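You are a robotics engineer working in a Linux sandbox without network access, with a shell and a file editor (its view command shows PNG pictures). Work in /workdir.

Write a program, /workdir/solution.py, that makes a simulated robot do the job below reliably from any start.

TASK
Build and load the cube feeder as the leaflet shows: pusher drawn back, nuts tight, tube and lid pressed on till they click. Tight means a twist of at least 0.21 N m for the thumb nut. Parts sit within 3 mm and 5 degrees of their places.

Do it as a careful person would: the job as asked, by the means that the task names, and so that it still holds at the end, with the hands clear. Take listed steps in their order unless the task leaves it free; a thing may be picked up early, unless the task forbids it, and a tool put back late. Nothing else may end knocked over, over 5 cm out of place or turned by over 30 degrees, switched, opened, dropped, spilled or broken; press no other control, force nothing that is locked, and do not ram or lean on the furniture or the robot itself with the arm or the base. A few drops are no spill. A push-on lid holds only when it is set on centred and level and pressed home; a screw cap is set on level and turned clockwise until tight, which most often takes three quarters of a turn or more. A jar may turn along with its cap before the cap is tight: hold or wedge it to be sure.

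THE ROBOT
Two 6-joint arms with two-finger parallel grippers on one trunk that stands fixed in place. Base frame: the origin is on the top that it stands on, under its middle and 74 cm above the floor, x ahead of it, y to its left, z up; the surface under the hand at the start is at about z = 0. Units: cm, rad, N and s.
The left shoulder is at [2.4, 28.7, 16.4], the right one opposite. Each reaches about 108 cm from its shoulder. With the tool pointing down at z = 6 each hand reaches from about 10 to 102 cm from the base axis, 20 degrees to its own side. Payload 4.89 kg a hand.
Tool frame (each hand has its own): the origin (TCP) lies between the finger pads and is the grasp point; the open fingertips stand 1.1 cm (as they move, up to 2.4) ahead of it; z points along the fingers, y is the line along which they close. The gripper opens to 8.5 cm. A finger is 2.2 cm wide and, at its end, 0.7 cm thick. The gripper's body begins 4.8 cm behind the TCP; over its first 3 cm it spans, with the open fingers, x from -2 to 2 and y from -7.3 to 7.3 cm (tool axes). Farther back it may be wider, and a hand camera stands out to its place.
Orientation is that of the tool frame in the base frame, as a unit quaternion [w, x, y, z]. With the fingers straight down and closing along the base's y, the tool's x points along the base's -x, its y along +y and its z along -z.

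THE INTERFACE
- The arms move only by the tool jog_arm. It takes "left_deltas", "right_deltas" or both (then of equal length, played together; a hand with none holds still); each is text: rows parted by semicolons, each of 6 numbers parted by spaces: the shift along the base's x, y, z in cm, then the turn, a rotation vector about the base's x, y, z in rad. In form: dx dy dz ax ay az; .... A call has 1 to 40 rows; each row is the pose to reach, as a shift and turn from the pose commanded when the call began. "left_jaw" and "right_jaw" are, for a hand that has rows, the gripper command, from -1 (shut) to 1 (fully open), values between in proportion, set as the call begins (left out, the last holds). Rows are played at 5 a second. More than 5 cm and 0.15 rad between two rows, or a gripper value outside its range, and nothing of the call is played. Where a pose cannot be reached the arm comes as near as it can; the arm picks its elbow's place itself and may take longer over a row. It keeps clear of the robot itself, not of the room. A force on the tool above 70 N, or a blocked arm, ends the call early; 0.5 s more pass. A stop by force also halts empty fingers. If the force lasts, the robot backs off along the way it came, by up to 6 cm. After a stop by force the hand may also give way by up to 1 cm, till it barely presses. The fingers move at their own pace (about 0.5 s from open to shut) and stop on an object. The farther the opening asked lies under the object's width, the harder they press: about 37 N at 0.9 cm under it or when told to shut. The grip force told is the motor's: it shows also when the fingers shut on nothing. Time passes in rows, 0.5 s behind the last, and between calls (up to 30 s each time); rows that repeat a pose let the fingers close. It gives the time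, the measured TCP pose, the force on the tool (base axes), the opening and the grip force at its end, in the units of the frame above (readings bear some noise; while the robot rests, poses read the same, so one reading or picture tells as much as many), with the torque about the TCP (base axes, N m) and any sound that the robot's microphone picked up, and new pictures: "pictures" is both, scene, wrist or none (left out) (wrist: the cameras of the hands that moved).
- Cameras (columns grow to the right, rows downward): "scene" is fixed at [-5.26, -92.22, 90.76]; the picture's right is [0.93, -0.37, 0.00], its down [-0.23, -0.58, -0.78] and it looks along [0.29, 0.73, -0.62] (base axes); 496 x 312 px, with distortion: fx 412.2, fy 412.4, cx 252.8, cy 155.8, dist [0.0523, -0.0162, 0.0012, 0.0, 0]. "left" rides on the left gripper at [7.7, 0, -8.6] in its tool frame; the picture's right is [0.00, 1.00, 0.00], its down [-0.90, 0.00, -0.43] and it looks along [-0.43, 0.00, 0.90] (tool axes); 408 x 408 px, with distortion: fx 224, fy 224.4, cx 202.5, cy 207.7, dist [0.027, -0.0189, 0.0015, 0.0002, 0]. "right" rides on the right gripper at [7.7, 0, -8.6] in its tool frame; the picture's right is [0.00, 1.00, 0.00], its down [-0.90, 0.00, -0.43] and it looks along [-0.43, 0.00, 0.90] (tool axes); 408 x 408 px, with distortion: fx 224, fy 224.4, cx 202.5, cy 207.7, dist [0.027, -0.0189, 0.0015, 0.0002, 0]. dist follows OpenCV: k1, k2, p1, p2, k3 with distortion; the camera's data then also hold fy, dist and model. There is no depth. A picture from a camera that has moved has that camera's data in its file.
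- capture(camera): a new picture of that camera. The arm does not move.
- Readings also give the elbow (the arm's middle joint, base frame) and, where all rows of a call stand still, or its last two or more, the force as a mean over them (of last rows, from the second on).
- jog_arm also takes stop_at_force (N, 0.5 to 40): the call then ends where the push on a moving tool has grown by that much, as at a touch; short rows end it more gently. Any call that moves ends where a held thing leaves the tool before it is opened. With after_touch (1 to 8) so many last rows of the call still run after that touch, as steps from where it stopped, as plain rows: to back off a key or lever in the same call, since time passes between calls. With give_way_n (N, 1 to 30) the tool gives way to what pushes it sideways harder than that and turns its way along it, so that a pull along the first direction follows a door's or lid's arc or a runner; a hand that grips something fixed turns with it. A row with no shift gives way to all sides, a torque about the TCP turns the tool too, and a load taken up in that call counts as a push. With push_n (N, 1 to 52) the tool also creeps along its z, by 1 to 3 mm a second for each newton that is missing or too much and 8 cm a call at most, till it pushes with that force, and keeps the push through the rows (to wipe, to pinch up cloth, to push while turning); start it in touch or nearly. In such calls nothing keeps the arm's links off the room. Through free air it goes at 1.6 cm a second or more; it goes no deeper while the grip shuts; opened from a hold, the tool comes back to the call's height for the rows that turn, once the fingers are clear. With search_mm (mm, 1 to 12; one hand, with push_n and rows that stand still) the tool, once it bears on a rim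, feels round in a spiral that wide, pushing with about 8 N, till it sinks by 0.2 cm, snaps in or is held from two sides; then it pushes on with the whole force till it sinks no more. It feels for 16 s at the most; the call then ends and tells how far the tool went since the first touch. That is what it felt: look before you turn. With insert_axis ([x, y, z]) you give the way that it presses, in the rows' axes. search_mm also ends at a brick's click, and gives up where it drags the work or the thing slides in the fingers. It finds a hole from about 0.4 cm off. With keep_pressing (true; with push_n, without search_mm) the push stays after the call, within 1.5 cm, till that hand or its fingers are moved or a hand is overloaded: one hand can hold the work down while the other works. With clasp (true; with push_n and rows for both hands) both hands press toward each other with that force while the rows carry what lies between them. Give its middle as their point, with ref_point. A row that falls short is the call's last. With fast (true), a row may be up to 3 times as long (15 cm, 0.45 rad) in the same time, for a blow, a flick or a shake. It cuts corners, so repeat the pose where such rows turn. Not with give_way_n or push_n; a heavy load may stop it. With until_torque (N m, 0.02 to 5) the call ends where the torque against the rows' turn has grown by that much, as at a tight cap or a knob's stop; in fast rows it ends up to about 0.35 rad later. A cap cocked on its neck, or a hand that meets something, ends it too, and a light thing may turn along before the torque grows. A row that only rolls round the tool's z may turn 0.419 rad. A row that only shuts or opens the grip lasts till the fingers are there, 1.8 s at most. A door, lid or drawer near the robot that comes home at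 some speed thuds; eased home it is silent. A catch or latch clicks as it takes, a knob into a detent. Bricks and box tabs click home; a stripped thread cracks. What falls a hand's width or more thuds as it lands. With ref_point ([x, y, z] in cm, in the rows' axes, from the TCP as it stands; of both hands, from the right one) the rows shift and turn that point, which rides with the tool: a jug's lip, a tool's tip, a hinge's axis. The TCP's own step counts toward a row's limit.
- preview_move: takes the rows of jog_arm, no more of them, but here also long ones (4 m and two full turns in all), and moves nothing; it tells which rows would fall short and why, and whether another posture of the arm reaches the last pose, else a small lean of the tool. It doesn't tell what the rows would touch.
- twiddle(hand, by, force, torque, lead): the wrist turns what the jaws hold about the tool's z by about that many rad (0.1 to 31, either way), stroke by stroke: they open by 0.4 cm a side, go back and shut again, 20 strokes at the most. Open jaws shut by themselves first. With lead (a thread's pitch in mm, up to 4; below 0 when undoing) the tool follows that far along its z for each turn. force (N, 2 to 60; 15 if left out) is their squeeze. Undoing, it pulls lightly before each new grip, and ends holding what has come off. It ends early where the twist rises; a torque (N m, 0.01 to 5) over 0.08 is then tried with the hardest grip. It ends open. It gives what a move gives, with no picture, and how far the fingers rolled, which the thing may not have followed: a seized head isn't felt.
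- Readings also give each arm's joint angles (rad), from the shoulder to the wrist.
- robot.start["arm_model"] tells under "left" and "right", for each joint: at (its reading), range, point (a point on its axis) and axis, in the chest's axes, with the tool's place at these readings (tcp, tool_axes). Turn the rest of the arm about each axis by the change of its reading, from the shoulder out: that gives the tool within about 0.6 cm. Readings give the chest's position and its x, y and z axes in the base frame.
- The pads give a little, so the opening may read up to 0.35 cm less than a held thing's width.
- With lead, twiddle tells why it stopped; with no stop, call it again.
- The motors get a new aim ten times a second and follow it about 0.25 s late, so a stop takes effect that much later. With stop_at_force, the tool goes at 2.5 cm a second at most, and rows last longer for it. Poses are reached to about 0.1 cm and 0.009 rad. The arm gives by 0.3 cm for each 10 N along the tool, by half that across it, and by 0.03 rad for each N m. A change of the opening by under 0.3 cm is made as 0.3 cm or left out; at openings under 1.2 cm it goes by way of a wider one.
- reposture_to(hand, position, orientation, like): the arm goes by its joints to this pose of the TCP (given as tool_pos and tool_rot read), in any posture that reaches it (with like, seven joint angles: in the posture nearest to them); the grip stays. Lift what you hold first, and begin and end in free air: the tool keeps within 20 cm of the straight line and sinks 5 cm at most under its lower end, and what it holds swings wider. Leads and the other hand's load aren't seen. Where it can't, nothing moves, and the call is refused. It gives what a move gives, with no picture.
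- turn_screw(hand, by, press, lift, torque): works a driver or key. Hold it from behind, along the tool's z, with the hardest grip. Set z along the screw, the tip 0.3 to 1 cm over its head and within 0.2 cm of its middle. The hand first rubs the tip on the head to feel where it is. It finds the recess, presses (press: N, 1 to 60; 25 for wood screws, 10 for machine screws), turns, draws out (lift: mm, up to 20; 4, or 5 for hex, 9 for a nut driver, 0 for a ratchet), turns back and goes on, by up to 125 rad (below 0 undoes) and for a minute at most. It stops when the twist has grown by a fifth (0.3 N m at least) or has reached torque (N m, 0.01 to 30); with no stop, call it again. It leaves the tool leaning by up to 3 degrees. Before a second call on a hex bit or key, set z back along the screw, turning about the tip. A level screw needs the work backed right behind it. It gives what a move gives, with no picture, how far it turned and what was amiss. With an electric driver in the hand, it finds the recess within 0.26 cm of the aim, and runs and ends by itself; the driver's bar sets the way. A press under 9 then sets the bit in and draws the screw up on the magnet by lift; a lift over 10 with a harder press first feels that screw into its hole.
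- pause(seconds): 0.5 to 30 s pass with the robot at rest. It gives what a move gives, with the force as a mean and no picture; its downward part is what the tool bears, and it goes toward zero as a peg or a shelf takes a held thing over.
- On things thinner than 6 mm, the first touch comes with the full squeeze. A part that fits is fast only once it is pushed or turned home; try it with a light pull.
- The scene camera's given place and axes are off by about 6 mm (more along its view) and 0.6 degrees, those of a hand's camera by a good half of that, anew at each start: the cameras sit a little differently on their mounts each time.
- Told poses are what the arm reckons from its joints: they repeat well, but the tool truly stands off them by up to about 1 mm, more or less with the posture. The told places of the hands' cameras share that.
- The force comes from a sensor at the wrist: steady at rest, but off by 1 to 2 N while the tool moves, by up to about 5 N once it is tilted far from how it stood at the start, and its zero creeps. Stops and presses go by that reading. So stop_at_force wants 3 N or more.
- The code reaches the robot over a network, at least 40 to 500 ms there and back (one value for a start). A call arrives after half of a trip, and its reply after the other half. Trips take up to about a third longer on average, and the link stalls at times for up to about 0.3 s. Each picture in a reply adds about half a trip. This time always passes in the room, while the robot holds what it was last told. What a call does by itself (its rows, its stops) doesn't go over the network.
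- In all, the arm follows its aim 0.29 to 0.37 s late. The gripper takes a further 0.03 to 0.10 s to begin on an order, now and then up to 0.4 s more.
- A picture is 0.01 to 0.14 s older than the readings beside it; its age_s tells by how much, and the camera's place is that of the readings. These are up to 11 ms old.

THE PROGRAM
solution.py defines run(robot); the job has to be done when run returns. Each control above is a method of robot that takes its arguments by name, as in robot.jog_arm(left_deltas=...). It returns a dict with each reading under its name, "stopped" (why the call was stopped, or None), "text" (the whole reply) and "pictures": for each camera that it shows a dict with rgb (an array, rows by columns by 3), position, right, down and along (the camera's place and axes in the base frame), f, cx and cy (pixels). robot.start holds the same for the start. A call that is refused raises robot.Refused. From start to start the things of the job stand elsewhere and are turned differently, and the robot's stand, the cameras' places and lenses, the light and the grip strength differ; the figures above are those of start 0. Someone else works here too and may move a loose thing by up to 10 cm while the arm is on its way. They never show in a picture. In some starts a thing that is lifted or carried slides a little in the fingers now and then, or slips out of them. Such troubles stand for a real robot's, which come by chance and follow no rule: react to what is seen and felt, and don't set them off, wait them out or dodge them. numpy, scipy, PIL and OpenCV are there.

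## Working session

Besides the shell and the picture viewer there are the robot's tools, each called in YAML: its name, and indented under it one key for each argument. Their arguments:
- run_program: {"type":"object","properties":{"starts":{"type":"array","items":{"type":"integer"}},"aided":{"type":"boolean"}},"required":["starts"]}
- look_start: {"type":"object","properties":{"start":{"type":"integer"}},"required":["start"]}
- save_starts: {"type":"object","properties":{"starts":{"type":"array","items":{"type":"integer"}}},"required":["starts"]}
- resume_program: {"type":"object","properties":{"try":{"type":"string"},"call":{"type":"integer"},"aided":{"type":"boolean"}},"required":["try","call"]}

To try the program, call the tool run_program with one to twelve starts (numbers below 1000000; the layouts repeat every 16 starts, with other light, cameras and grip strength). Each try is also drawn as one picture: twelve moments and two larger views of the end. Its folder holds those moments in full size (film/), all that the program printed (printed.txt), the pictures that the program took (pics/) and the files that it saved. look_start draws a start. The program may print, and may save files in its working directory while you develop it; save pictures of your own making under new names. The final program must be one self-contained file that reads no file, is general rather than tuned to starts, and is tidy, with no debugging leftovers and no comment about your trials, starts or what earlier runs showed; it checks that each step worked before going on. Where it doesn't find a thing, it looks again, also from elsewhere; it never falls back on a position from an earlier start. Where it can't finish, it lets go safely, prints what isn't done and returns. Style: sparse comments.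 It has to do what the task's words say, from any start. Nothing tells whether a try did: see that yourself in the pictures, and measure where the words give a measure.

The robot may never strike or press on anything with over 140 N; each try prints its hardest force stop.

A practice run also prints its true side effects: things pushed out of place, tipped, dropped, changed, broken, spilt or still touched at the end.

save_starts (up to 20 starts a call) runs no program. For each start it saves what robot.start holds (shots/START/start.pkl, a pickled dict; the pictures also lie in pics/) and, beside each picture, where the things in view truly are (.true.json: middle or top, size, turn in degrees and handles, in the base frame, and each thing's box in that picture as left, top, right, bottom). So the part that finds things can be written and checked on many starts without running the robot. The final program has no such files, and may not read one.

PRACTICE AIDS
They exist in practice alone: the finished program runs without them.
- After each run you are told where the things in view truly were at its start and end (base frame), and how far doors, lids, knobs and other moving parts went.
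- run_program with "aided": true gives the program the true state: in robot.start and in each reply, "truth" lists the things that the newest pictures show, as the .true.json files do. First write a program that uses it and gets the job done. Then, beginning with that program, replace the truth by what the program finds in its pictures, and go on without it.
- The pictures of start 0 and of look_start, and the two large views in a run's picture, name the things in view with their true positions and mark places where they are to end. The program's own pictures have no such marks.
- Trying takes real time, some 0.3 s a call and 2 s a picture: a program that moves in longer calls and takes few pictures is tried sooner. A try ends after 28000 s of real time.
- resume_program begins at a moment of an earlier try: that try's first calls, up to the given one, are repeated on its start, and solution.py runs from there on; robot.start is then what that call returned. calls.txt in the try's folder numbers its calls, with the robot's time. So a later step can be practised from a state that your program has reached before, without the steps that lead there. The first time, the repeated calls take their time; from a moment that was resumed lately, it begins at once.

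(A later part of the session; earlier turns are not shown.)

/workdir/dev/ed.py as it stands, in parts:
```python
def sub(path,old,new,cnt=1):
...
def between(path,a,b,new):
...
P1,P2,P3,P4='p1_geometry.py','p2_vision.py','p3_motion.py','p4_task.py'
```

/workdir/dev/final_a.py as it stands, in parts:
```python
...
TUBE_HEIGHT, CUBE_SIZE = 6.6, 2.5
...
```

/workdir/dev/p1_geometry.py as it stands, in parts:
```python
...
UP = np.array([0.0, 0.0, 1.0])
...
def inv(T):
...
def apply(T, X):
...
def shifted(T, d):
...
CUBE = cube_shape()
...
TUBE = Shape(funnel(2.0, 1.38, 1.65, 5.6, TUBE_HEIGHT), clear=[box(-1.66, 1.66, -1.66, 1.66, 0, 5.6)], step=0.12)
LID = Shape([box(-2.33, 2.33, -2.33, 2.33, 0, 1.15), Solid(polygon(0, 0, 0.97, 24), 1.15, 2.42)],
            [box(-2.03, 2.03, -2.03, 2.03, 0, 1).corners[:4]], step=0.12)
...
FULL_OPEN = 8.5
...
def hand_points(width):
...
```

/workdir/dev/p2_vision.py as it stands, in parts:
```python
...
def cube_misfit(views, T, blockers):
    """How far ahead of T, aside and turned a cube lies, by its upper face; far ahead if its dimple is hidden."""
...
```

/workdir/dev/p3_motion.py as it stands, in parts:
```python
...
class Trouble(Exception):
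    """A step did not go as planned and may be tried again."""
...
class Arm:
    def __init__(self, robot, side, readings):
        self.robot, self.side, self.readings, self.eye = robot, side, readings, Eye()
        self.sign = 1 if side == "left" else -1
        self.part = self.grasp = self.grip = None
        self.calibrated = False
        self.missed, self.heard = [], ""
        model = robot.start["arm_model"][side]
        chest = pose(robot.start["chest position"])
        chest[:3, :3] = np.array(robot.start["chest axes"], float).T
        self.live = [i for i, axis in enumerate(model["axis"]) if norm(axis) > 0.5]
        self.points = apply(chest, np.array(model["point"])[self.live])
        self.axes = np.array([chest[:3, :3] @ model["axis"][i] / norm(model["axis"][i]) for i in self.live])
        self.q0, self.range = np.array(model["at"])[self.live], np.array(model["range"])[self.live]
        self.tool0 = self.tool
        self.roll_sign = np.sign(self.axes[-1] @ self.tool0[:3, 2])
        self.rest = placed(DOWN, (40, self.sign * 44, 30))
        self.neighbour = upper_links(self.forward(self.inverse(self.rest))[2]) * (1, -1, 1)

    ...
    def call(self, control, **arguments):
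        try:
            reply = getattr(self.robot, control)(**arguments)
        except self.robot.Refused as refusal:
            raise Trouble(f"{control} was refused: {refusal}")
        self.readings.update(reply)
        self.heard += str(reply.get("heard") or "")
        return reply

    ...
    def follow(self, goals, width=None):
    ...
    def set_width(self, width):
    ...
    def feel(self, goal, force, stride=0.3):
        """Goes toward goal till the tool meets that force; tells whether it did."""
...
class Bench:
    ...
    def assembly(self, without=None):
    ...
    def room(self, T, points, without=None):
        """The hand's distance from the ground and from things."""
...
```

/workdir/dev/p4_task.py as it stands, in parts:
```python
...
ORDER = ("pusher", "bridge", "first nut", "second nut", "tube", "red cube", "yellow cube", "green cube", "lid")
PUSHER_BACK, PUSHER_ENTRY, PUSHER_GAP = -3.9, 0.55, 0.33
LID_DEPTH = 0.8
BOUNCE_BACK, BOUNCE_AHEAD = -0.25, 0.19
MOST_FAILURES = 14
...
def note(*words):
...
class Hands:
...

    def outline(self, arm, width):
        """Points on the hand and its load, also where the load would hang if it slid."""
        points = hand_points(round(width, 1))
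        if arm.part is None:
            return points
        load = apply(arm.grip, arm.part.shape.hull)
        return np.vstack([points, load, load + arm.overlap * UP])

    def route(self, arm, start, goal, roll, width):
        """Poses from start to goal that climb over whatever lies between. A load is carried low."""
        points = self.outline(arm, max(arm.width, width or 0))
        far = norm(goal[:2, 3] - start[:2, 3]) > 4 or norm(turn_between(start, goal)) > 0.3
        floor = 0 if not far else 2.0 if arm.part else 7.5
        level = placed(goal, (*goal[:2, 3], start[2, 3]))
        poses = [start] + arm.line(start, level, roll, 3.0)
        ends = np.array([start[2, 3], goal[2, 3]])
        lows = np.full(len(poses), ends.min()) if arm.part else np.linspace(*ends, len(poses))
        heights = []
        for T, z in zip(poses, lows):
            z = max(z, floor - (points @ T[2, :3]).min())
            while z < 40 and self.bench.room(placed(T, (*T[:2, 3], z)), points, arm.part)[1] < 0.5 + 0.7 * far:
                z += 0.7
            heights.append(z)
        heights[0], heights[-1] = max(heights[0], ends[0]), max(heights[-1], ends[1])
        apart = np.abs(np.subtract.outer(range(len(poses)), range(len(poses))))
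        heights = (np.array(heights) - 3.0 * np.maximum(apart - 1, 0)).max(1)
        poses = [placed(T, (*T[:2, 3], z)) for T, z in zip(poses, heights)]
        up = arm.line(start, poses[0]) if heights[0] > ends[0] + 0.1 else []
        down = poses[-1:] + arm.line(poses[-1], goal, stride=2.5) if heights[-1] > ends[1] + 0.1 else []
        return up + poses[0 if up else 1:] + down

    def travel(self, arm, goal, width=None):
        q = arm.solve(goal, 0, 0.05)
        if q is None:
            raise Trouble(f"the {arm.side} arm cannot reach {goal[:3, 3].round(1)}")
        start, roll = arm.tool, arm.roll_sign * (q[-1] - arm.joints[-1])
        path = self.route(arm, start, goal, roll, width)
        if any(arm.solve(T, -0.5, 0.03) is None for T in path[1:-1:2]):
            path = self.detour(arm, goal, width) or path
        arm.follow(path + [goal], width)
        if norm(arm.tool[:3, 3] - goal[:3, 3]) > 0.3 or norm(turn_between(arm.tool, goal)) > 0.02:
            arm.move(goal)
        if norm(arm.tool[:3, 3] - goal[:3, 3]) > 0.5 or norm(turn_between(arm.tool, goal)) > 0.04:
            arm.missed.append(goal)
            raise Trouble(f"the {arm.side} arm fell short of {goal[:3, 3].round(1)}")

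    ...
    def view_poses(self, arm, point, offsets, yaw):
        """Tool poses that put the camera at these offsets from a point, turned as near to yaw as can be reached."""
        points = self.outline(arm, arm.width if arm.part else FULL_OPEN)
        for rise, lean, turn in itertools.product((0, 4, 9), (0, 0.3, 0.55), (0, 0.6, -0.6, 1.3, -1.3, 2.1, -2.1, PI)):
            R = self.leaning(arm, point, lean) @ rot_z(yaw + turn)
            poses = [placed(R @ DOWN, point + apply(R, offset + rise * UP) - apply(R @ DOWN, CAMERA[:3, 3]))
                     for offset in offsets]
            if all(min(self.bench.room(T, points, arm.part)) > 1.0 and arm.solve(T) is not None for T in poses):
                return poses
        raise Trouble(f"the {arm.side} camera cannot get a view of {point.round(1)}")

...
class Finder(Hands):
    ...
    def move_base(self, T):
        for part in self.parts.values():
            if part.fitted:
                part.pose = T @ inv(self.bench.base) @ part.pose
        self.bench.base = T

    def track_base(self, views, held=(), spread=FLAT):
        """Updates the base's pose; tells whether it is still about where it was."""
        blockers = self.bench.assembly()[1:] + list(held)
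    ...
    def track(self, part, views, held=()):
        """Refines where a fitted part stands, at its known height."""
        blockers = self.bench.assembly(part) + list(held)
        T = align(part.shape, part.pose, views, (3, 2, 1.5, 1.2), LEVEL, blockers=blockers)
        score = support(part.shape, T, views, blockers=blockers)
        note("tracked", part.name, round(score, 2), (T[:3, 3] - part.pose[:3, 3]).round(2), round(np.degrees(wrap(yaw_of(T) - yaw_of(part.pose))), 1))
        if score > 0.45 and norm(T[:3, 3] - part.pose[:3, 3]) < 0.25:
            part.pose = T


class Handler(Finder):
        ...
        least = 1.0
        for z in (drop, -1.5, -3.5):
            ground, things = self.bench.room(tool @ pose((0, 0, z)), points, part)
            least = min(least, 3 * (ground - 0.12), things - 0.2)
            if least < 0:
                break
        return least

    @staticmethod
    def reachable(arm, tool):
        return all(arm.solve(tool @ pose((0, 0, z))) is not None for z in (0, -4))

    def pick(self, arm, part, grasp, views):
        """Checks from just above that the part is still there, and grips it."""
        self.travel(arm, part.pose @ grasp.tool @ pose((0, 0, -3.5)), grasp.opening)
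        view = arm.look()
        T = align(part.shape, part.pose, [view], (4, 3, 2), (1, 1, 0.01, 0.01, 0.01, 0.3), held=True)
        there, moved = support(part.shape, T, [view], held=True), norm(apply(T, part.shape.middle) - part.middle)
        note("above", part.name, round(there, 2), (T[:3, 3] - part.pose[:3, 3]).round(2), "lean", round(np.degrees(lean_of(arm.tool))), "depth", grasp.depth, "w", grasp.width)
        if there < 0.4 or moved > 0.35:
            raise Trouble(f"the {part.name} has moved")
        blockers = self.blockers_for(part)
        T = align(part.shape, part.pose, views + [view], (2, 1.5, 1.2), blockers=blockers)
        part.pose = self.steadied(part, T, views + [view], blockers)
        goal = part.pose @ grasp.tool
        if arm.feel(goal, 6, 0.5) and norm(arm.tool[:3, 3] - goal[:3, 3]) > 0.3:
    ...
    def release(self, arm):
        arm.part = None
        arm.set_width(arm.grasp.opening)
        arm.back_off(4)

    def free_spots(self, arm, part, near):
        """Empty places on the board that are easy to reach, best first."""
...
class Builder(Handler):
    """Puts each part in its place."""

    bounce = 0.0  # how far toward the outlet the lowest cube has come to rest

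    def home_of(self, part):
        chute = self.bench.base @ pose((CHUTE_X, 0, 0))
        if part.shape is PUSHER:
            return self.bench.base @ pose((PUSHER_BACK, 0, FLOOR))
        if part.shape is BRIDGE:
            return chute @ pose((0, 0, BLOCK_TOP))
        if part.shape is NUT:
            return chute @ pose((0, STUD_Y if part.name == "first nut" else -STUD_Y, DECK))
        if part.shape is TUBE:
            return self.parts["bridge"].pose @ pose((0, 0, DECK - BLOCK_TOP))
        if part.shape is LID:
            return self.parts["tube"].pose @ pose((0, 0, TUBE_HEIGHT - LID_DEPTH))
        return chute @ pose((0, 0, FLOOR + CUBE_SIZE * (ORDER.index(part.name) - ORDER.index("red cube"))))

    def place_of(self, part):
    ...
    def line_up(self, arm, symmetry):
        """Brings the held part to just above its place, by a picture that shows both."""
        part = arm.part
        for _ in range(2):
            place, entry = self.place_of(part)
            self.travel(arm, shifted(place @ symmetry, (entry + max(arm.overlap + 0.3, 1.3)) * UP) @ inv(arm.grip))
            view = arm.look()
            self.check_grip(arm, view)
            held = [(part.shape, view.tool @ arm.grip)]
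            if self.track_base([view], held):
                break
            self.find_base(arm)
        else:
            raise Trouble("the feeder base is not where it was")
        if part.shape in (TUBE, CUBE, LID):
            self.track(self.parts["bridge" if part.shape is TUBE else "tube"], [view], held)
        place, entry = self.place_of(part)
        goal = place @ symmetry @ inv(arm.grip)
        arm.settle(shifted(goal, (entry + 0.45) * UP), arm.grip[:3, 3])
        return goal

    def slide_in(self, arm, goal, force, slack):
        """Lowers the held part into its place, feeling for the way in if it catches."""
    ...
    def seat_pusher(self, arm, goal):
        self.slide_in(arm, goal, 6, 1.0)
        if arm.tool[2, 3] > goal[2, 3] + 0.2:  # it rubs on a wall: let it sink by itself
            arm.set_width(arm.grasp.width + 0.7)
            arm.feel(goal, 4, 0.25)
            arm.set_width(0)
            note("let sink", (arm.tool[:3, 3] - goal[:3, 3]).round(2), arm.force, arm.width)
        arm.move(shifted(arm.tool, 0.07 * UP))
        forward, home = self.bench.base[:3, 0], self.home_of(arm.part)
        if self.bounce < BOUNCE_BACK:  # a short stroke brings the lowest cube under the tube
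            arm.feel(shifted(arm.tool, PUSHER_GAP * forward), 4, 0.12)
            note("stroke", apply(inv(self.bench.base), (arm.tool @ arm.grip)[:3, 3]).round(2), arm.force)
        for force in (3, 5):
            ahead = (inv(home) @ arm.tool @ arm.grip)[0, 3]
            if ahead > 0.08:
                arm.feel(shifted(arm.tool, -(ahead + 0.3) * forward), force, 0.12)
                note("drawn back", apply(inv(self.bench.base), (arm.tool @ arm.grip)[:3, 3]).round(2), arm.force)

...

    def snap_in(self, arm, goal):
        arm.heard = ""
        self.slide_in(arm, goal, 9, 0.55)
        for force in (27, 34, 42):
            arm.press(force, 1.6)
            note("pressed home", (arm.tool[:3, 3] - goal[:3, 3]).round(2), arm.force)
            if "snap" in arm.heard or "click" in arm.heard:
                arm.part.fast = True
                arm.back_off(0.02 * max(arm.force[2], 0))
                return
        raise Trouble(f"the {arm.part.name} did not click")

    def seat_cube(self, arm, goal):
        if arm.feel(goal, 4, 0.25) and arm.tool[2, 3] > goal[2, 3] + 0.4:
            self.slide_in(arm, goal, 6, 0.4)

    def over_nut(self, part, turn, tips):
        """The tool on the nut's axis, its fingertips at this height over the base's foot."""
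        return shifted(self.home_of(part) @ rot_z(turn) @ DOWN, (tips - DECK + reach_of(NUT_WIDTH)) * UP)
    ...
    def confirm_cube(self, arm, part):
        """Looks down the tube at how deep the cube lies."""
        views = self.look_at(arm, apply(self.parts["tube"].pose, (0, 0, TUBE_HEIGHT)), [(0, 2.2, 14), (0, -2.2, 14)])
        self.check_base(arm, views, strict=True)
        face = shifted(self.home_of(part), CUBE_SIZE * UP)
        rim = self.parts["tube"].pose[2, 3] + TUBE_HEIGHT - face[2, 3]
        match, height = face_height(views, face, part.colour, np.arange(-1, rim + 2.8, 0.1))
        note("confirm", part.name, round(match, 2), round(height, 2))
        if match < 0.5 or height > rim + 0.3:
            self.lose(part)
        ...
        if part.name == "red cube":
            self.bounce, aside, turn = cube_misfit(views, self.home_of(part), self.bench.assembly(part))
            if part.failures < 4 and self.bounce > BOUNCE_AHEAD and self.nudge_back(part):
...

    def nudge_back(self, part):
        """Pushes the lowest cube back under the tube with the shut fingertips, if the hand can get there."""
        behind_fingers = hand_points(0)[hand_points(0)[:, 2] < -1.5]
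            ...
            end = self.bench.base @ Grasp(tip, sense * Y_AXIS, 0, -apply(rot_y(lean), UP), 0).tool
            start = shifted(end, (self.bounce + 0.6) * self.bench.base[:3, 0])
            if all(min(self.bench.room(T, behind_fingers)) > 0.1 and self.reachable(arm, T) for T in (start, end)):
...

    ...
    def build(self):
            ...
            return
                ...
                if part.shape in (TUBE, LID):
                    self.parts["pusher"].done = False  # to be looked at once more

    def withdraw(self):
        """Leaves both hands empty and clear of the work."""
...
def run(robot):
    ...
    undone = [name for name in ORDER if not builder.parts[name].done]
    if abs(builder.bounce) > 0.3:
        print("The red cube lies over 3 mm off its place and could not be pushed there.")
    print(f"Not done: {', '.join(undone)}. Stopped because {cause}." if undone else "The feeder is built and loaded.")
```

```bash
cd /workdir/dev && grep -n "def \|^[A-Z_, ]* = " p1_geometry.py p2_vision.py | cut -c1-190; sed -n '/^def hand_points/,/^$/p' p1_geometry.py; sed -n '/^def cube_misfit/,$p' p2_vision.py; cat dbg.py x3.py x4.py x5.py; cat mk.sh
```

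```text
p1_geometry.py:16:PI = np.pi
p1_geometry.py:17:UP = np.array([0.0, 0.0, 1.0])
p1_geometry.py:18:BOARD_TOP = 1.2
p1_geometry.py:19:BOARD_SIZE = (26.0, 56.0)
p1_geometry.py:24:def pose(p=(0, 0, 0), turn=(0, 0, 0)):
p1_geometry.py:25:    T = np.eye(4)
p1_geometry.py:31:def rot_x(a):
p1_geometry.py:35:def rot_y(a):
p1_geometry.py:39:def rot_z(a):
p1_geometry.py:43:def spins(n):
p1_geometry.py:47:def inv(T):
p1_geometry.py:54:def apply(T, X):
p1_geometry.py:58:def placed(T, p):
p1_geometry.py:64:def shifted(T, d):
p1_geometry.py:68:def turn_between(A, B):
p1_geometry.py:72:def blend(A, B, s):
p1_geometry.py:76:def norm(v):
p1_geometry.py:80:def wrap(a, period=2 * PI):
p1_geometry.py:84:def yaw_of(T):
p1_geometry.py:88:def tilt_of(T):
p1_geometry.py:92:DOWN = rot_y(PI)
p1_geometry.py:93:FACES = [np.eye(4), rot_x(PI), rot_x(PI / 2), rot_x(-PI / 2), rot_y(PI / 2), rot_y(-PI / 2)]
p1_geometry.py:96:def polygon(x, y, r, n, phase=0.0):
p1_geometry.py:104:    def __init__(self, outline, z0, z1, top=None):
p1_geometry.py:114:    def distance(self, X):
p1_geometry.py:117:    def hull(self, step=1.0):
p1_geometry.py:124:    def blocks(self, X, eye, grow):
p1_geometry.py:133:def box(x0, x1, y0, y1, z0, z1):
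p1_geometry.py:138:def frame(ax, ay, inner, z0, z1):
p1_geometry.py:143:def funnel(outer, low, high, z0, z1):
p1_geometry.py:144:    def side(inner, R):
p1_geometry.py:153:    def __init__(self, solids, lines=(), clear=(), step=0.16):
p1_geometry.py:183:    def distance(self, X, opaque=False):
p1_geometry.py:186:    def blocks(self, X, eye, grow=-0.012):
p1_geometry.py:190:def circle(x, y, r, z):
p1_geometry.py:196:CHUTE_X, STUD_Y, STUD_TOP = 1.2, 4.0, 5.25
p1_geometry.py:197:FLOOR, BLOCK_TOP, DECK, SOCKET_TOP = 1.0, 3.7, 4.5, 5.5
p1_geometry.py:198:TUBE_HEIGHT, CUBE_SIZE = 6.6, 2.5
p1_geometry.py:201:def base_shape():
p1_geometry.py:212:def cube_shape():
p1_geometry.py:219:BASE = base_shape()
p1_geometry.py:220:CUBE = cube_shape()
p1_geometry.py:221:PUSHER = Shape([box(-3.5, 3.5, -1.4, 1.4, 0, 2.4), box(-3.5, -1.95, -1.4, 1.4, 2.4, 5.0)])
p1_geometry.py:222:BRIDGE = Shape(frame(2.4, 5.3, 1.44, 0, 0.8) + frame(2.1, 2.1, 1.71, 0.8, 1.8),
p1_geometry.py:224:NUT = Shape([Solid(polygon(0, 0, 1.5, 12, 0.5), 0.5, 1.5), Solid(polygon(0, 0, 0.84, 16), 0, 0.5)],
p1_geometry.py:226:TUBE = Shape(funnel(2.0, 1.38, 1.65, 5.6, TUBE_HEIGHT), clear=[box(-1.66, 1.66, -1.66, 1.66, 0, 5.6)], step=0.12)
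p1_geometry.py:227:LID = Shape([box(-2.33, 2.33, -2.33, 2.33, 0, 1.15), Solid(polygon(0, 0, 0.97, 24), 1.15, 2.42)],
p1_geometry.py:229:BOARD = Shape([box(-BOARD_SIZE[0] / 2, BOARD_SIZE[0] / 2, -BOARD_SIZE[1] / 2, BOARD_SIZE[1] / 2, 0, BOARD_TOP)],
p1_geometry.py:231:LEAFLET = Shape([Solid(np.array([[-0.2, -1], [20, -1], [14, 27], [13, 27], [-0.2, 0.5]]), -22, 22)], step=9)
p1_geometry.py:234:def about_middle(shape, turns):
p1_geometry.py:241:    def __init__(self, name, shape, colour, symmetries, rests):
p1_geometry.py:250:    def middle(self):
p1_geometry.py:253:    def most_upright(self, T):
p1_geometry.py:259:def kit_parts():
p1_geometry.py:280:FULL_OPEN = 8.5
p1_geometry.py:281:CAMERA = pose((7.7, 0, -8.6)) @ rot_y(-0.4445) @ rot_z(PI / 2)
p1_geometry.py:284:def reach_of(width):
p1_geometry.py:289:def finger_solids(width):
p1_geometry.py:300:def skin(solid, step):
p1_geometry.py:303:    X = np.array(list(itertools.product(*axes)))
p1_geometry.py:307:def ring_points(r, heights):
p1_geometry.py:311:HAND_BODY = np.vstack([skin(box(-2, 2, -7.3, 7.3, -9, -4.8), 2.0), skin(box(2, 10.5, -3, 3, -13, -7.2), 2.0),
p1_geometry.py:316:def hand_points(width):
p2_vision.py:5:WOOD_TINT = np.array([0.32, -0.33])
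p2_vision.py:11:    def __init__(self):
p2_vision.py:15:def step_up(x, width):
p2_vision.py:20:    def __init__(self, picture, tool, width, eye):
p2_vision.py:34:    def camera(self):
p2_vision.py:38:    def gradients(self):
p2_vision.py:42:    def project(self, X):
p2_vision.py:44:        Y = apply(inv(self.camera), np.atleast_2d(X))
p2_vision.py:52:    def point_at(self, uv, z):
p2_vision.py:54:        K = np.array([[f * self.eye.zoom, 0, cx], [0, fy * self.eye.zoom, cy], [0, 0, 1]])
p2_vision.py:59:    def scale_at(self, point):
p2_vision.py:62:    def draw(self, solids, T):
p2_vision.py:69:    def lookup(self, mask, uv):
p2_vision.py:75:    def sees(self, X):
p2_vision.py:78:    def _free_pixels(self):
p2_vision.py:84:    def _classify(self):
p2_vision.py:119:    def mark_plate(self, assembly):
p2_vision.py:125:    def alike(self, colour):
p2_vision.py:132:def visible_edges(view, shape, T, blockers, held):
p2_vision.py:138:    P = shape.points[keep]
p2_vision.py:156:def nearest_edges(image, uv, normals, reach, falling):
p2_vision.py:174:def measure(view, shape, T, reach, colour=None, blockers=(), held=False):
p2_vision.py:187:    Y = apply(inv(view.camera), X)
p2_vision.py:193:def robust_step(J, offset, weight, reach, prior, pull):
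p2_vision.py:202:def nudged(T, pivot, step):
p2_vision.py:206:LOOSE = (3, 3, 1, 0.4, 0.4, 1)
p2_vision.py:207:FLAT = (3, 3, 0.004, 0.0003, 0.0003, 1)
p2_vision.py:210:def align(shape, T, views, reaches, spread=LOOSE, anchor=None, axes=np.eye(3), **options):
p2_vision.py:213:    A = np.kron(np.eye(2), axes)
p2_vision.py:218:        J = np.c_[slope, np.cross(X - pivot, slope)]
p2_vision.py:220:        T = nudged(T, pivot, robust_step(J, offset, weight, reach, prior, pull))
p2_vision.py:224:def support(shape, T, views, **options):
p2_vision.py:230:def stencil(view, shape, T):
p2_vision.py:241:def open_pixels(view, blockers):
p2_vision.py:248:def coverage(part, T, views, blockers=(), unseen=0.0, trust=1.0):
p2_vision.py:262:def rest_at(shape, R, xy, floor):
p2_vision.py:267:def slid_by(view, shape, T, pixels):
p2_vision.py:272:def by_colour(part, poses, views, blockers):
p2_vision.py:291:def by_edges(part, poses, views, blockers):
p2_vision.py:306:def recognise(part, views, uv, floor, bed_gap, blockers, finalists, seed=None):
p2_vision.py:310:    def rated(T, reaches, spread=LOOSE):
p2_vision.py:311:        T = part.most_upright(align(shape, T, views, reaches, spread, blockers=blockers))
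p2_vision.py:318:        T = rest_at(shape, R, (0, 0), floor)
p2_vision.py:333:                T = align(shape, T, views, (px, px, 0.7 * px, 0.5 * px, 2.5), colour=part.colour, blockers=blockers)
p2_vision.py:337:        T = best[1]
p2_vision.py:339:        T = nudged(T, apply(T, shape.middle), np.r_[0, 0, 0, axis])
p2_vision.py:345:def turn_apart(part, A, B):
p2_vision.py:350:def blobs(view, part, blockers=()):
p2_vision.py:370:def edge_strength(view, uv, normals):
p2_vision.py:377:def best_shift(view, shape, T, reach):
p2_vision.py:386:def overlap(shape, grip, width):
p2_vision.py:388:    X = apply(grip, shape.hull)
p2_vision.py:393:def slid_poses(view, shape, grip):
p2_vision.py:400:        T = view.tool @ pose(pivot, (0, swing, 0)) @ pose(-pivot) @ grip
p2_vision.py:409:def measure_grip(view, part, grip):
p2_vision.py:413:    def fit(T, reaches, spread):
p2_vision.py:414:        T = align(shape, T, [view], reaches, spread, axes=axes, held=True)
p2_vision.py:426:def face_height(views, T, colour, heights):
p2_vision.py:438:def cube_misfit(views, T, blockers):
p2_vision.py:458:def calibrate(eye, shape, T, views, height_spread):
p2_vision.py:475:        T = nudged(T, pivot, step)
p2_vision.py:483:CELL = 0.4
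p2_vision.py:484:MAP_X, MAP_Y = np.arange(4, 76, CELL), np.arange(-70, 60, CELL)
p2_vision.py:487:def cell_point(i, j):
p2_vision.py:491:def colour_share(views, names, X):
p2_vision.py:502:def ground_map(views, names, z):
p2_vision.py:508:def largest_patch(share, closing):
p2_vision.py:517:def find_board(views):
p2_vision.py:524:    T = pose((*middle, 0), (0, 0, wrap(np.radians(angle) + (PI / 2 if sides[0] > sides[1] else 0), PI)))
p2_vision.py:528:def find_leaflet(views, board):
p2_vision.py:542:def base_guesses(views):
def hand_points(width):
    steps = (0.55, 1.1, 1.5, 2.0) * 2
    return np.vstack([skin(s, step) for s, step in zip(finger_solids(width), steps)] + [HAND_BODY])
def cube_misfit(views, T, blockers):
    """How far ahead of T, aside and turned a cube lies, by its upper face; far ahead if its dimple is hidden."""
    spots = np.array(list(itertools.product(np.arange(-0.4, 1.1, 0.02), np.arange(-0.3, 0.31, 0.02), [0])))
    found = []
    for view in views:
        circles = [apply(T, spots[:, None] + circle(0, 0, r, CUBE_SIZE)) for r in (0.46, 0.27)]
        uvs = [view.project(X.reshape(-1, 3)).reshape(len(spots), -1, 2).astype(np.float32) for X in circles]
        ring, core = (cv2.remap(view.image.mean(2), uv, None, cv2.INTER_LINEAR) for uv in uvs)
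        contrast = np.sort(ring)[:, :4].mean(1) / core.mean(1)
        found.append((contrast.max(), spots[contrast.argmax()]))
    best = max(contrast for contrast, _ in found)
    if best < 1.15:
        return 1.7, 0.0, 0.0
    dimple = np.mean([spot for contrast, spot in found if contrast > max(0.8 * best, 1.15)], 0)
    spread = (0.02, 0.02, 0.02, 1e-3, 1e-3, 0.2)
    fit = align(CUBE, T @ pose(dimple), views, (2.5, 2, 1.5, 1.2, 1.2), spread, blockers=blockers)
    note("misfit", round(best, 2), dimple[:2].round(2), round(np.degrees(yaw_of(inv(T) @ fit)), 1))
    return dimple[0], dimple[1], yaw_of(inv(T) @ fit)


def calibrate(eye, shape, T, views, height_spread):
    """Fits the camera's mount and lens scale along with the pose of a thing seen from several sides."""
    anchor = T
    spread = np.r_[3, 3, height_spread, 0.01, 0.01, 1, 0.5, 0.5, 0.7, 0.01, 0.01, 0.01, 0.003]
    for reach in (18, 12, 8, 5, 4, 3, 2, 1.5, 1.2, 1.2):
        pivot, rows = apply(T, shape.middle), []
        for view in views:
            X, offset, weight, slope, radial = measure(view, shape, T, reach)
            if reach > 6:
                offset = visible_edges(view, shape, T, (), False)[2] @ best_shift(view, shape, T, reach)
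                weight = np.full(len(X), 0.1)
            own_slope, Y = slope @ view.camera[:3, :3], apply(inv(view.camera), X)
            rows.append((np.c_[slope, np.cross(X - pivot, slope), -own_slope, -np.cross(Y, own_slope), radial],
                         offset, 0.1 * weight))
        pull = np.r_[apply(anchor, shape.middle) - pivot, turn_between(T, anchor),
                     -eye.mount[:3, 3], turn_between(eye.mount, np.eye(4)), 1 - eye.zoom]
        step = robust_step(*map(np.concatenate, zip(*rows)), reach, np.diag(1 / spread ** 2), pull)
        T = nudged(T, pivot, step)
        eye.mount = eye.mount @ pose(step[6:9], step[9:12])
        eye.zoom += step[12]
    return T


# ---------------------------------------------------------------- maps of the bench

CELL = 0.4
MAP_X, MAP_Y = np.arange(4, 76, CELL), np.arange(-70, 60, CELL)


def cell_point(i, j):
    return np.array([MAP_X[0] + CELL * i, MAP_Y[0] + CELL * j])


def colour_share(views, names, X):
    """The named colours' share at these points, mostly as seen from overhead, and whether each was seen at all."""
    total, weight = np.zeros(len(X)), np.zeros(len(X))
    for view in views:
        uv, rays = view.project(X), view.camera[:3, 3] - X
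        w = view.lookup(view.free, uv) * (rays[:, 2] / np.linalg.norm(rays, axis=1)) ** 12
        total += w * view.lookup(sum(view.masks[name] for name in names), uv)
        weight += w
    return (total / np.maximum(weight, 1e-9)).astype(np.float32), weight > 0


def ground_map(views, names, z):
    x, y = np.meshgrid(MAP_X, MAP_Y, indexing="ij")
    points = np.c_[x.ravel(), y.ravel(), np.full(x.size, z)]
    return [layer.reshape(x.shape) for layer in colour_share(views, names, points)]


def largest_patch(share, closing):
    mask = cv2.morphologyEx((share > 0.5).astype(np.uint8), cv2.MORPH_OPEN, np.ones((3, 3), np.uint8))
    mask = cv2.morphologyEx(mask, cv2.MORPH_CLOSE, np.ones((closing, closing), np.uint8))
    count, labels, stats, _ = cv2.connectedComponentsWithStats(mask)
    if count < 2:
        return np.zeros((0, 2))
    return cell_point(*np.nonzero(labels == 1 + stats[1:, cv2.CC_STAT_AREA].argmax())).T


def find_board(views):
    cells = largest_patch(ground_map(views, ["board"], BOARD_TOP)[0], 9)
    if len(cells) * CELL ** 2 < 600:
        return None
    middle, sides, angle = cv2.minAreaRect(cells.astype(np.float32))
    if abs(max(sides) - BOARD_SIZE[1]) > 5:
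        return None
    T = pose((*middle, 0), (0, 0, wrap(np.radians(angle) + (PI / 2 if sides[0] > sides[1] else 0), PI)))
    return align(BOARD, T, views, (7, 5, 4, 3, 2, 1.5), FLAT)


def find_leaflet(views, board):
    """The middle of the leaflet's lower edge, where the bare table ends behind the board; x points behind it."""
    xs, ys = np.arange(BOARD_SIZE[0] / 2 + 0.8, 28, 0.2), np.arange(-36, 36.1, 0.5)
    grid, found = np.array(list(itertools.product(xs, ys, [0]))), []
    for T in (board @ rot_z(a) for a in np.radians(np.arange(-9, 9.1, 1))):
        wood = colour_share(views, ["wood"], apply(T, grid))[0].reshape(len(xs), len(ys))
        steps = [wood[max(i - 5, 0):i].mean(0) - wood[i:i + 8].mean(0) for i in range(1, len(xs) - 8)]
        spans = np.array([np.convolve(step, np.ones(85) / 85, "valid") for step in steps])
        i, j = np.unravel_index(spans.argmax(), spans.shape)
        found.append((spans[i, j], T @ pose((xs[i + 1], ys[j + 42], 0))))
    score, T = max(found, key=lambda f: f[0])
    return T if score > 0.4 else None


def base_guesses(views):
    """Likely poses of the base, from its dark plate and its light blocks and walls."""
    x, y = np.meshgrid(*[np.arange(-28, 29) * CELL] * 2, indexing="ij")
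    layers = [ground_map(views, names, BOARD_TOP + z)[0]
              for names, z in ((["dark"], FLOOR), (["white", "blue"], BLOCK_TOP), (["white"], 1.8))]
    guesses = []
    for yaw in np.radians(np.arange(0, 360, 5)):
        a, b = x * np.cos(yaw) + y * np.sin(yaw), np.abs(y * np.cos(yaw) - x * np.sin(yaw))
        plate, middle = (np.abs(a) < 8.4) & (b < 5.6), np.abs(a - CHUTE_X) < 2.4
        rim = (np.abs(a) < 9.6) & (b < 6.8) & ~plate
        wings = plate & ~middle & (b > 2.3)
        blocks = middle & (b > 1.5) & (b < 5.3)
        walls = ~middle & (np.abs(a + 0.3) < 7.8) & (b < 2.1) & ((b > 1.5) | (np.abs(a + 0.3) > 7.15))
        pairs = ((wings, rim), (blocks, wings), (walls, wings))
        score = sum(cv2.filter2D(layer, -1, (on / on.sum() - off / off.sum()).astype(np.float32))
                    for layer, (on, off) in zip(layers, pairs))
        i, j = np.unravel_index(score.argmax(), score.shape)
        guesses.append((score[i, j], pose((*cell_point(i, j), BOARD_TOP), (0, 0, yaw))))
    guesses.sort(key=lambda g: -g[0])
    best = [T for score, T in guesses[:2] if score > 0.7]
    return best + [T @ pose((shift, 0, 0)) @ rot_z(PI) for T in best[:1] for shift in (0, 2 * CHUTE_X)]


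# ==== dev hooks
import pickle as _pk, time as _time
_LOG=[]; _SEEN=[]
_old_look=Arm.look
def _look(self):
    v=_old_look(self); _LOG.append(0); v.n=len(_LOG)-1
    _pk.dump((self.side,self.readings['pictures'][self.side],v.tool,v.width,self.eye.mount,self.eye.zoom,self.eye.tint),open('v%03d.pkl'%v.n,'wb'))
    return v
Arm.look=_look
_NC=[0]; _T=[0]
_old_call=Arm.call
def _call(self,control,**a):
    r=_old_call(self,control,**a); _NC[0]+=1; _T[0]=r.get('time',_T[0])
    extra={k:v for k,v in r.items() if not k.startswith(('left_','right_','chest','left ','right ','stopped')) and k not in('text','pictures','truth','time','taken','stops so far')}
    st=r.get('stopped') or ''
    if 'changed by as much as was asked' in st: st=''
    if st or extra: note('   >',control,st[:160],extra or '',self.tool[:3,3].round(2),self.force)
    return r
Arm.call=_call
np.set_printoptions(suppress=True)
def note(*w):
    with open('log.txt','a') as f: print('[c%d v%d %ds]'%(_NC[0],len(_LOG)-1,_T[0]),*w,file=f)
_old_support=support
def support(shape,T,views,**o):
    s=_old_support(shape,T,views,**o)
    if len(views)<=2 and views[0].camera[2,3]<38 and shape in _SH:
        with open('fits.pkl','ab') as f: _pk.dump((_SH[shape],T,[v.n for v in views],s),f)
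    return s
_SH={BASE:'BASE',CUBE:'CUBE',PUSHER:'PUSHER',BRIDGE:'BRIDGE',NUT:'NUT',TUBE:'TUBE',LID:'LID'}
def _enc(k,v): return v.name if isinstance(v,Part) else v.__dict__ if k in('eye','grasp') and v is not None else v
def save_state(b,name,extra=None):
    st=dict(bench={k:getattr(b.bench,k) for k in('board','leaflet','base','clutter','bad_spots')},parts={n:{k:v for k,v in p.__dict__.items() if k not in('shape','rests','symmetries')} for n,p in b.parts.items()},
      arms={s:{k:_enc(k,v) for k,v in a.__dict__.items() if k not in('robot','readings')} for s,a in b.arms.items()},busy=b.busy.side,extra=extra)
    _pk.dump(st,open('c%d.state'%_NC[0],'wb'))
def load_state(robot,path):
    st=_pk.load(open(path,'rb')); b=Builder.__new__(Builder); b.bench=Bench(); b.parts=b.bench.parts; b.bench.__dict__.update(st['bench']); b.arms={}; rd=dict(robot.start)
    for n,d in st['parts'].items(): b.parts[n].__dict__.update(d)
    for s,d in st['arms'].items():
        a=Arm.__new__(Arm); a.__dict__.update(d); a.robot,a.readings=robot,rd; a.eye=Eye(); a.eye.__dict__.update(d['eye']); a.part=b.parts.get(d['part']); b.arms[s]=a
        if d['grasp']: a.grasp=Grasp.__new__(Grasp); a.grasp.__dict__.update(d['grasp'])
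    b.busy=b.arms[st['busy']]; b.upset=None; b.extra=st['extra']; return b
def _wrap(cls,name):
    old=getattr(cls,name)
    def f(self,*a,**k):
        if self.busy is not None and self.bench.base is not None: save_state(self,name,[x for x in a if isinstance(x,np.ndarray)])
        return old(self,*a,**k)
    setattr(cls,name,f)
for _n in('fit','seat_nut','snap_in','seat_cube','seat_bridge','seat_pusher','recover','line_up','wrench','confirm','confirm_cube','set_down'): _wrap(Builder,_n)

MOST_FAILURES=6
def run(robot):
    import glob
    t=robot.start['time']
    path=min(CANDS,key=lambda c:abs(c[0]-t))[1]
    b=load_state(robot,'/workdir/runs/'+path); b.take_stock=lambda:None
    for p in b.parts.values(): p.failures=0
    b.build(); print([n for n in ORDER if not b.parts[n].done], b.upset); b.withdraw()
STATE='025_start32/c249.state'; N=6; MODES=[1,2,0]
BOUNCE_BACK=-0.15
_fit0=Builder.fit
def _fit(self,part):
    if part.name=='yellow cube': part.failures=99; raise Trouble('test ends')
    _fit0(self,part)
Builder.fit=_fit
#!/bin/bash
# mk.sh [extra files]: build a dev solution
cd /workdir/dev; cat p1_geometry.py p2_vision.py p3_motion.py p4_task.py "$@" > ../solution.py; python3 -m py_compile ../solution.py
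```

```bash
cd /workdir && grep -l "pop" runs/*/log.txt; for r in 024_start24 025_start45 030_start1; do echo == $r; grep -n -B4 -A6 "pop" runs/$r/log.txt | cut -c1-230; done; grep -h -o "'heard': '[^']*'" runs/*/log.txt | sort | uniq -c
```

```text
runs/024_start24/log.txt
runs/025_start45/log.txt
runs/030_start1/log.txt
runs/036_start32/log.txt
== 024_start24
145-[c359 v88 635s] base 0.79 [-0.055 -0.008  0.   ] 0.08
146-[c359 v88 635s] tracked tube 0.94 [-0.02 -0.    0.  ] 0.0
147-[c362 v88 639s] lowered [-0.01  0.03  0.76] [-0.6 -0.1  1. ]
148-[c363 v88 640s] pressed {} [0.01 0.04 0.73] [-1.5 -0.8  7.5]
149:[c364 v88 646s]    > jog_arm stopped in row 5 (right hand): it sank and bears again, or is held from two sides; the commanded pose is now the measured one {'the right tool went since the first touch': [0.01, -0.16, 0.02], 'hea
150-[c364 v88 646s] pressed {'search_mm': 3} [ 0.07 -0.15  0.12] [-0.3  0.3  2. ]
151-[c365 v88 648s]    > jog_arm  {'heard': 'snap, snap'} [34.58 -0.05 13.92] [-5.1 -0.3 25.1]
152-[c365 v88 648s] pressed home [ 0.06 -0.05 -0.02] [-5.1 -0.3 25.1]
153-[c372 v90 655s] base 0.81 [ 0.04  -0.026  0.   ] 0.01
154-[c372 v90 655s] confirm lid 0.66 0.9 [-0.04  0.01  0.1 ] [1.4 0.2]
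155-[c372 v90 655s] tracked lid 0.62 [0.01 0.06 0.  ] 0.2
== 025_start45
135-[c325 v84 629s] base 0.8 [-0.033 -0.065  0.   ] 0.24
136-[c325 v84 629s] tracked tube 0.85 [ 0.01 -0.01 -0.  ] -0.1
137-[c327 v84 632s] lowered [0.07 0.03 0.91] [0.5 0.  0.9]
138-[c328 v84 634s] pressed {} [0.08 0.03 0.89] [-0.4 -0.2  8.2]
139:[c329 v84 639s]    > jog_arm stopped in row 5 (right hand): it sank and bears again, or is held from two sides; the commanded pose is now the measured one {'the right tool went since the first touch': [-0.23, 0.01, -0.64], 'he
140-[c329 v84 639s] pressed {'search_mm': 3} [-0.15  0.04  0.25] [-0.8  0.   2. ]
141-[c330 v84 641s]    > jog_arm  {'heard': 'snap'} [ 35.96 -16.98  13.89] [-6.4 -2.5 24.5]
142-[c330 v84 641s] pressed home [-0.1   0.02  0.12] [-6.4 -2.5 24.5]
143-[c337 v86 649s] base 0.77 [0.02  0.025 0.   ] 0.11
144-[c337 v86 649s] confirm lid 0.68 0.94 [-0.   -0.05  0.1 ] [0.8 0.2]
145-[c337 v86 649s] tracked lid 0.62 [-0.02 -0.02  0.  ] -0.0
== 030_start1
197-[c528 v142 1029s] sighted green cube True [(0.83, [36.6, -11.5, 13.0], 44)]
198-[c530 v143 1033s] base 0.81 [ 0.074 -0.013 -0.   ] -0.34
199-[c534 v145 1039s] examined green cube right 0.83 [ 36.64 -11.56  13.07] [78.7 44.3]
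200-[c536 v146 1044s] above green cube 0.72 [-0.09 -0.12  0.  ] lean 28 depth 0.05 w 2.5
201:[c538 v146 1048s]    > jog_arm  {'heard': 'pop'} [ 36.34 -12.6   15.14] [ 0.7 -1.2  3.2]
202-[c539 v146 1050s] gripped green cube 2.55 35.9 [ 0.4 -2.6  6.4]
203-[c542 v147 1054s] in hand green cube (0.85, [0.0, 0.01, -0.18], 0) (0.85, [0.05, 0.01, -0.29], 0)
204-[c543 v147 1058s] set down green cube [ 0.03 -0.04  0.08]
205-[c549 v149 1067s] examined green cube right 0.88 [ 37.15 -25.06   2.57] [179.6   0.8]
206-[c551 v150 1072s] above green cube 0.83 [ 0.03 -0.01  0.  ] lean 0 depth 0.5 w 2.5
207-[c555 v150 1078s] gripped green cube 2.48 35.7 [1.3 0.8 0.5]
      3 'heard': 'pop'
      1 'heard': 'pop, snap'
     60 'heard': 'snap'
      1 'heard': 'snap, snap'
     24 'heard': 'thud'
```

```bash
cd /workdir/dev && cat > e1.py <<'EOF'
from ed import *
# --- the fingers' whole sweep counts as the hand's outline
sub(P4,'''    def outline(self, arm, width):
        """Points on the hand and its load, also where the load would hang if it slid."""
        points = hand_points(round(width, 1))
        if arm.part is None:
            return points
        load = apply(arm.grip, arm.part.shape.hull)
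        return np.vstack([points, load, load + arm.overlap * UP])
''','''    @staticmethod
    def outline(arm, first, last=None):
        """Points on the hand while it goes from one width to another, or on it and a load that may slide."""
        if arm.part is not None:
            load = apply(arm.grip, arm.part.shape.hull)
            return np.vstack([hand_points(round(arm.width, 1)), load, load + arm.overlap * UP])
        last = first if last is None else last
        widths = np.linspace(first, last, 1 + int(np.ceil(abs(last - first) / 2.9 - 0.1)))
        return np.unique(np.vstack([hand_points(round(width, 1)) for width in widths]), axis=0)
''')
sub(P4,'''        points = self.outline(arm, max(arm.width, width or 0))
        far =''','''        points = self.outline(arm, arm.width, width)
        far =''')
sub(P4,'''        points = self.outline(arm, max(arm.width, width or 0))
        for distance''','''        points = self.outline(arm, arm.width, width)
        for distance''')
sub(P4,"points = self.outline(arm, arm.width if arm.part else FULL_OPEN)","points = self.outline(arm, 0, FULL_OPEN)")
sub(P4,'''        arm.follow(path + [goal], width)
''','''        sweep = self.outline(arm, arm.width, width)
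        while width is not None and len(path) > 1 and self.bench.room(arm.tool, sweep)[1] < 0.1:
            arm.follow([path.pop(0)])  # the fingers keep still till they have room
        arm.follow(path + [goal], width)
''')
# --- snaps are counted
sub(P3,'''        self.missed, self.heard = [], ""
''','''        self.missed, self.clicks = [], 0
''')
sub(P3,'''        self.heard += str(reply.get("heard") or "")
''','''        heard = str(reply.get("heard") or "")
        self.clicks += heard.count("snap") + heard.count("click") - heard.count("pop")
''')
sub(P4,'''        arm.heard = ""
''','')
sub(P4,'''            if "snap" in arm.heard or "click" in arm.heard:
''','''            if self.clicks() >= (2 if arm.part.shape is LID else 1):
''')
sub(P4,'''    def snap_in(self, arm, goal):
''','''    def clicks(self):
        """How many push fits were heard to take and have not popped since."""
        return sum(arm.clicks for arm in self.arms.values())

    def check_clicks(self):
        """After a pop, the uppermost push fit has to be pressed on again."""
        fast = [part for part in (self.parts["tube"], self.parts["lid"]) if part.fast]
        if fast and self.clicks() < len(fast):
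            fast[-1].fitted = fast[-1].fast = fast[-1].done = False

    def snap_in(self, arm, goal):
''')
sub(P4,'''                    self.parts["pusher"].done = False  # to be looked at once more
''','''                    self.parts["pusher"].done = False  # to be looked at once more
            self.check_clicks()
''')
# --- the part that takes the held one must be there
sub(P4,'''        """Refines where a fitted part stands, at its known height."""''','''        """Refines where a fitted part stands, at its known height; tells whether it seems to be there."""''')
sub(P4,'''            part.pose = T


class Handler''','''            part.pose = T
        return score > 0.4


class Handler''')
sub(P4,'''        if part.shape in (TUBE, CUBE, LID):
            self.track(self.parts["bridge" if part.shape is TUBE else "tube"], [view], held)
''','''        if part.shape is TUBE:
            self.track(self.parts["bridge"], [view], held)
        elif part.shape in (CUBE, LID) and not self.track(self.parts["tube"], [view], held) and part.failures < 3:
            self.parts["tube"].done = False
            raise Trouble("the tube is not where it was")
''')
# --- the lowest cube is squared up
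sub(P4,"PUSHER_BACK, PUSHER_ENTRY, PUSHER_GAP = -3.9, 0.55, 0.33","PUSHER_BACK, PUSHER_ENTRY, PUSHER_GAP = -3.9, 0.55, 0.35")
sub(P4,"BOUNCE_BACK, BOUNCE_AHEAD = -0.25, 0.19","CUBE_SHIFT, CUBE_TURN = 0.24, np.radians(4.0)")
sub(P4,'''    bounce = 0.0  # how far toward the outlet the lowest cube has come to rest
''','''    stroke = 0.0  # how far the pusher has to go forward to square the lowest cube
    askew = False
''')
sub(P4,'''        if self.bounce < BOUNCE_BACK:  # a short stroke brings the lowest cube under the tube
            arm.feel(shifted(arm.tool, PUSHER_GAP * forward), 4, 0.12)
            note("stroke", apply(inv(self.bench.base), (arm.tool @ arm.grip)[:3, 3]).round(2), arm.force)
''','''        if self.stroke:
            ahead = (inv(home) @ arm.tool @ arm.grip)[0, 3]
            arm.feel(shifted(arm.tool, (self.stroke - ahead) * forward), 4, 0.12)
            note("stroke", round(self.stroke, 2), round(ahead, 2), apply(inv(self.bench.base), (arm.tool @ arm.grip)[:3, 3]).round(2), arm.force)
            self.stroke = 0.0
''')
between(P4,'''            self.bounce, aside, turn = cube_misfit''','''        """Pushes the lowest cube back''','''            self.square_up(part, *cube_misfit(views, self.home_of(part), self.bench.assembly(part)))

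    def square_up(self, part, ahead, aside, turn):
        """The lowest cube may bounce and turn as it lands; fingertips push it back, the pusher forward and square."""
        shift, turned = np.hypot(ahead, aside), abs(turn) > CUBE_TURN
        self.askew = shift > 0.3 or abs(turn) > np.radians(5)
        if part.failures > 4 or not (turned or shift > CUBE_SHIFT):
            return
        if ahead > 0.13 and self.nudge_back(part, ahead):
            raise Trouble(f"the {part.name} had bounced toward the outlet")
        if ahead < (0.2 if turned else -0.15):
            self.stroke = PUSHER_GAP + np.clip(ahead + 0.12, -0.08, 0.2)
            self.parts["pusher"].fitted = self.parts["pusher"].done = False
            raise Trouble(f"the {part.name} lies askew before the pusher")

    def nudge_back(self, part, ahead):
''')
sub(P4,"(self.bounce + 0.6)","(ahead + 0.6)")
sub(P4,'''    if abs(builder.bounce) > 0.3:
        print("The red cube lies over 3 mm off its place and could not be pushed there.")
''','''    if builder.askew:
        print("The red cube lies askew in the channel and could not be pushed straight.")
''')
sub(P4,'''        arm.part = None
        arm.set_width(arm.grasp.opening)
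''','''        arm.part = None
        arm.set_width(arm.grasp.width - 0.15)
        arm.set_width(arm.grasp.width + 0.25)
        arm.set_width(arm.grasp.opening)
''')
EOF
cat ed.py; cp p4_task.py p4_bak.py; cp p3_motion.py p3_bak.py; python3 e1.py; sed -n '/def square_up/,/def fit/p' p4_task.py; sed -n 284,318p p1_geometry.py
```

```text
def sub(path,old,new,cnt=1):
    s=open(path).read(); assert s.count(old)>=1,(path,old[:60]); open(path,'w').write(s.replace(old,new) if cnt==0 else s.replace(old,new,cnt))
def between(path,a,b,new):
    s=open(path).read(); i=s.index(a); j=s.index(b,i) if b else len(s); open(path,'w').write(s[:i]+new+s[j:])
P1,P2,P3,P4='p1_geometry.py','p2_vision.py','p3_motion.py','p4_task.py'
    def square_up(self, part, ahead, aside, turn):
        """The lowest cube may bounce and turn as it lands; fingertips push it back, the pusher forward and square."""
        shift, turned = np.hypot(ahead, aside), abs(turn) > CUBE_TURN
        self.askew = shift > 0.3 or abs(turn) > np.radians(5)
        if part.failures > 4 or not (turned or shift > CUBE_SHIFT):
            return
        if ahead > 0.13 and self.nudge_back(part, ahead):
            raise Trouble(f"the {part.name} had bounced toward the outlet")
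        if ahead < (0.2 if turned else -0.15):
            self.stroke = PUSHER_GAP + np.clip(ahead + 0.12, -0.08, 0.2)
            self.parts["pusher"].fitted = self.parts["pusher"].done = False
            raise Trouble(f"the {part.name} lies askew before the pusher")

    def nudge_back(self, part, ahead):
        """Pushes the lowest cube back under the tube with the shut fingertips, if the hand can get there."""
        behind_fingers = hand_points(0)[hand_points(0)[:, 2] < -1.5]
        for lean, arm, sense in itertools.product((0.85, 0.75, 0.62), self.arms_near(part.middle), (1, -1)):
            tip = (CHUTE_X + CUBE_SIZE / 2 + 1.1 * np.cos(lean), 0, FLOOR + 0.17 + 1.1 * np.sin(lean))
            end = self.bench.base @ Grasp(tip, sense * Y_AXIS, 0, -apply(rot_y(lean), UP), 0).tool
            start = shifted(end, (ahead + 0.6) * self.bench.base[:3, 0])
            if all(min(self.bench.room(T, behind_fingers)) > 0.1 and self.reachable(arm, T) for T in (start, end)):
                self.take_turn(arm)
                self.travel(arm, start @ pose((0, 0, -4)), 0)
                if not arm.feel(start, 4):
                    arm.settle(start, (0, 0, reach_of(0)))
                    arm.feel(end, 3, 0.12)
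                    note("nudged", lean, sense, (arm.tool[:3, 3] - end[:3, 3]).round(2), arm.force)
                    arm.move(start, stride=1.0)
                arm.back_off(4)
                return True
        return False

    def fit(self, part):
def reach_of(width):
    """How far the fingertips stand ahead of the TCP at this opening."""
    return np.sqrt(5.7 ** 2 - (width / 2 - 0.6) ** 2) - 3.33


def finger_solids(width):
    y, tip = width / 2, reach_of(width)
    out = []
    for s in (1, -1):
        out += [box(-1.1, 1.1, s * y, s * (y + 0.75), tip - 3.75, tip),
                box(-0.75, 0.75, s * (y + 0.7), s * (y + 1.45), tip - 4.5, tip - 1.2),
                box(-1.9, 1.9, s * y, s * (y + 2.0), tip - 6.5, tip - 3.9),
                box(-1.4, 1.4, s * (y + 1.5), s * (y + 3.2), tip - 7.0, tip - 4.9)]
    return out


def skin(solid, step):
    low, high = solid.corners.min(0), solid.corners.max(0)
    axes = [np.linspace(a, b, int(np.ceil((b - a) / step)) + 1) for a, b in zip(low, high)]
    X = np.array(list(itertools.product(*axes)))
    return X[np.abs(solid.distance(X)) < 1e-6]


def ring_points(r, heights):
    return np.vstack([np.c_[polygon(0, 0, r, 12), np.full(12, z)] for z in heights])


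HAND_BODY = np.vstack([skin(box(-2, 2, -7.3, 7.3, -9, -4.8), 2.0), skin(box(2, 10.5, -3, 3, -13, -7.2), 2.0),
                       ring_points(4.3, (-8, -11, -14, -17)), ring_points(6.0, (-20, -24, -28))])


@functools.lru_cache(64)
def hand_points(width):
    steps = (0.55, 1.1, 1.5, 2.0) * 2
    return np.vstack([skin(s, step) for s, step in zip(finger_solids(width), steps)] + [HAND_BODY])
```

```bash
cd /workdir/dev && python3 - <<'EOF'
from ed import *
sub(P4,'''        arm.set_width(arm.grasp.width - 0.15)
        arm.set_width(arm.grasp.width + 0.25)
''','')
sub(P4,'''            self.slide_in(arm, goal, 6, 0.4)
''','''            self.slide_in(arm, goal, 6, 0.4)
        for width in (CUBE_SIZE - 0.15, CUBE_SIZE + 0.25):  # let go gently, it falls without a spin
            arm.set_width(width)
''')
EOF
cat x1.py; echo "CUBE_TURN=np.radians(2.0)" > x7.py; ./mk.sh dbg.py x1.py x7.py
```

```text
(no output)
```

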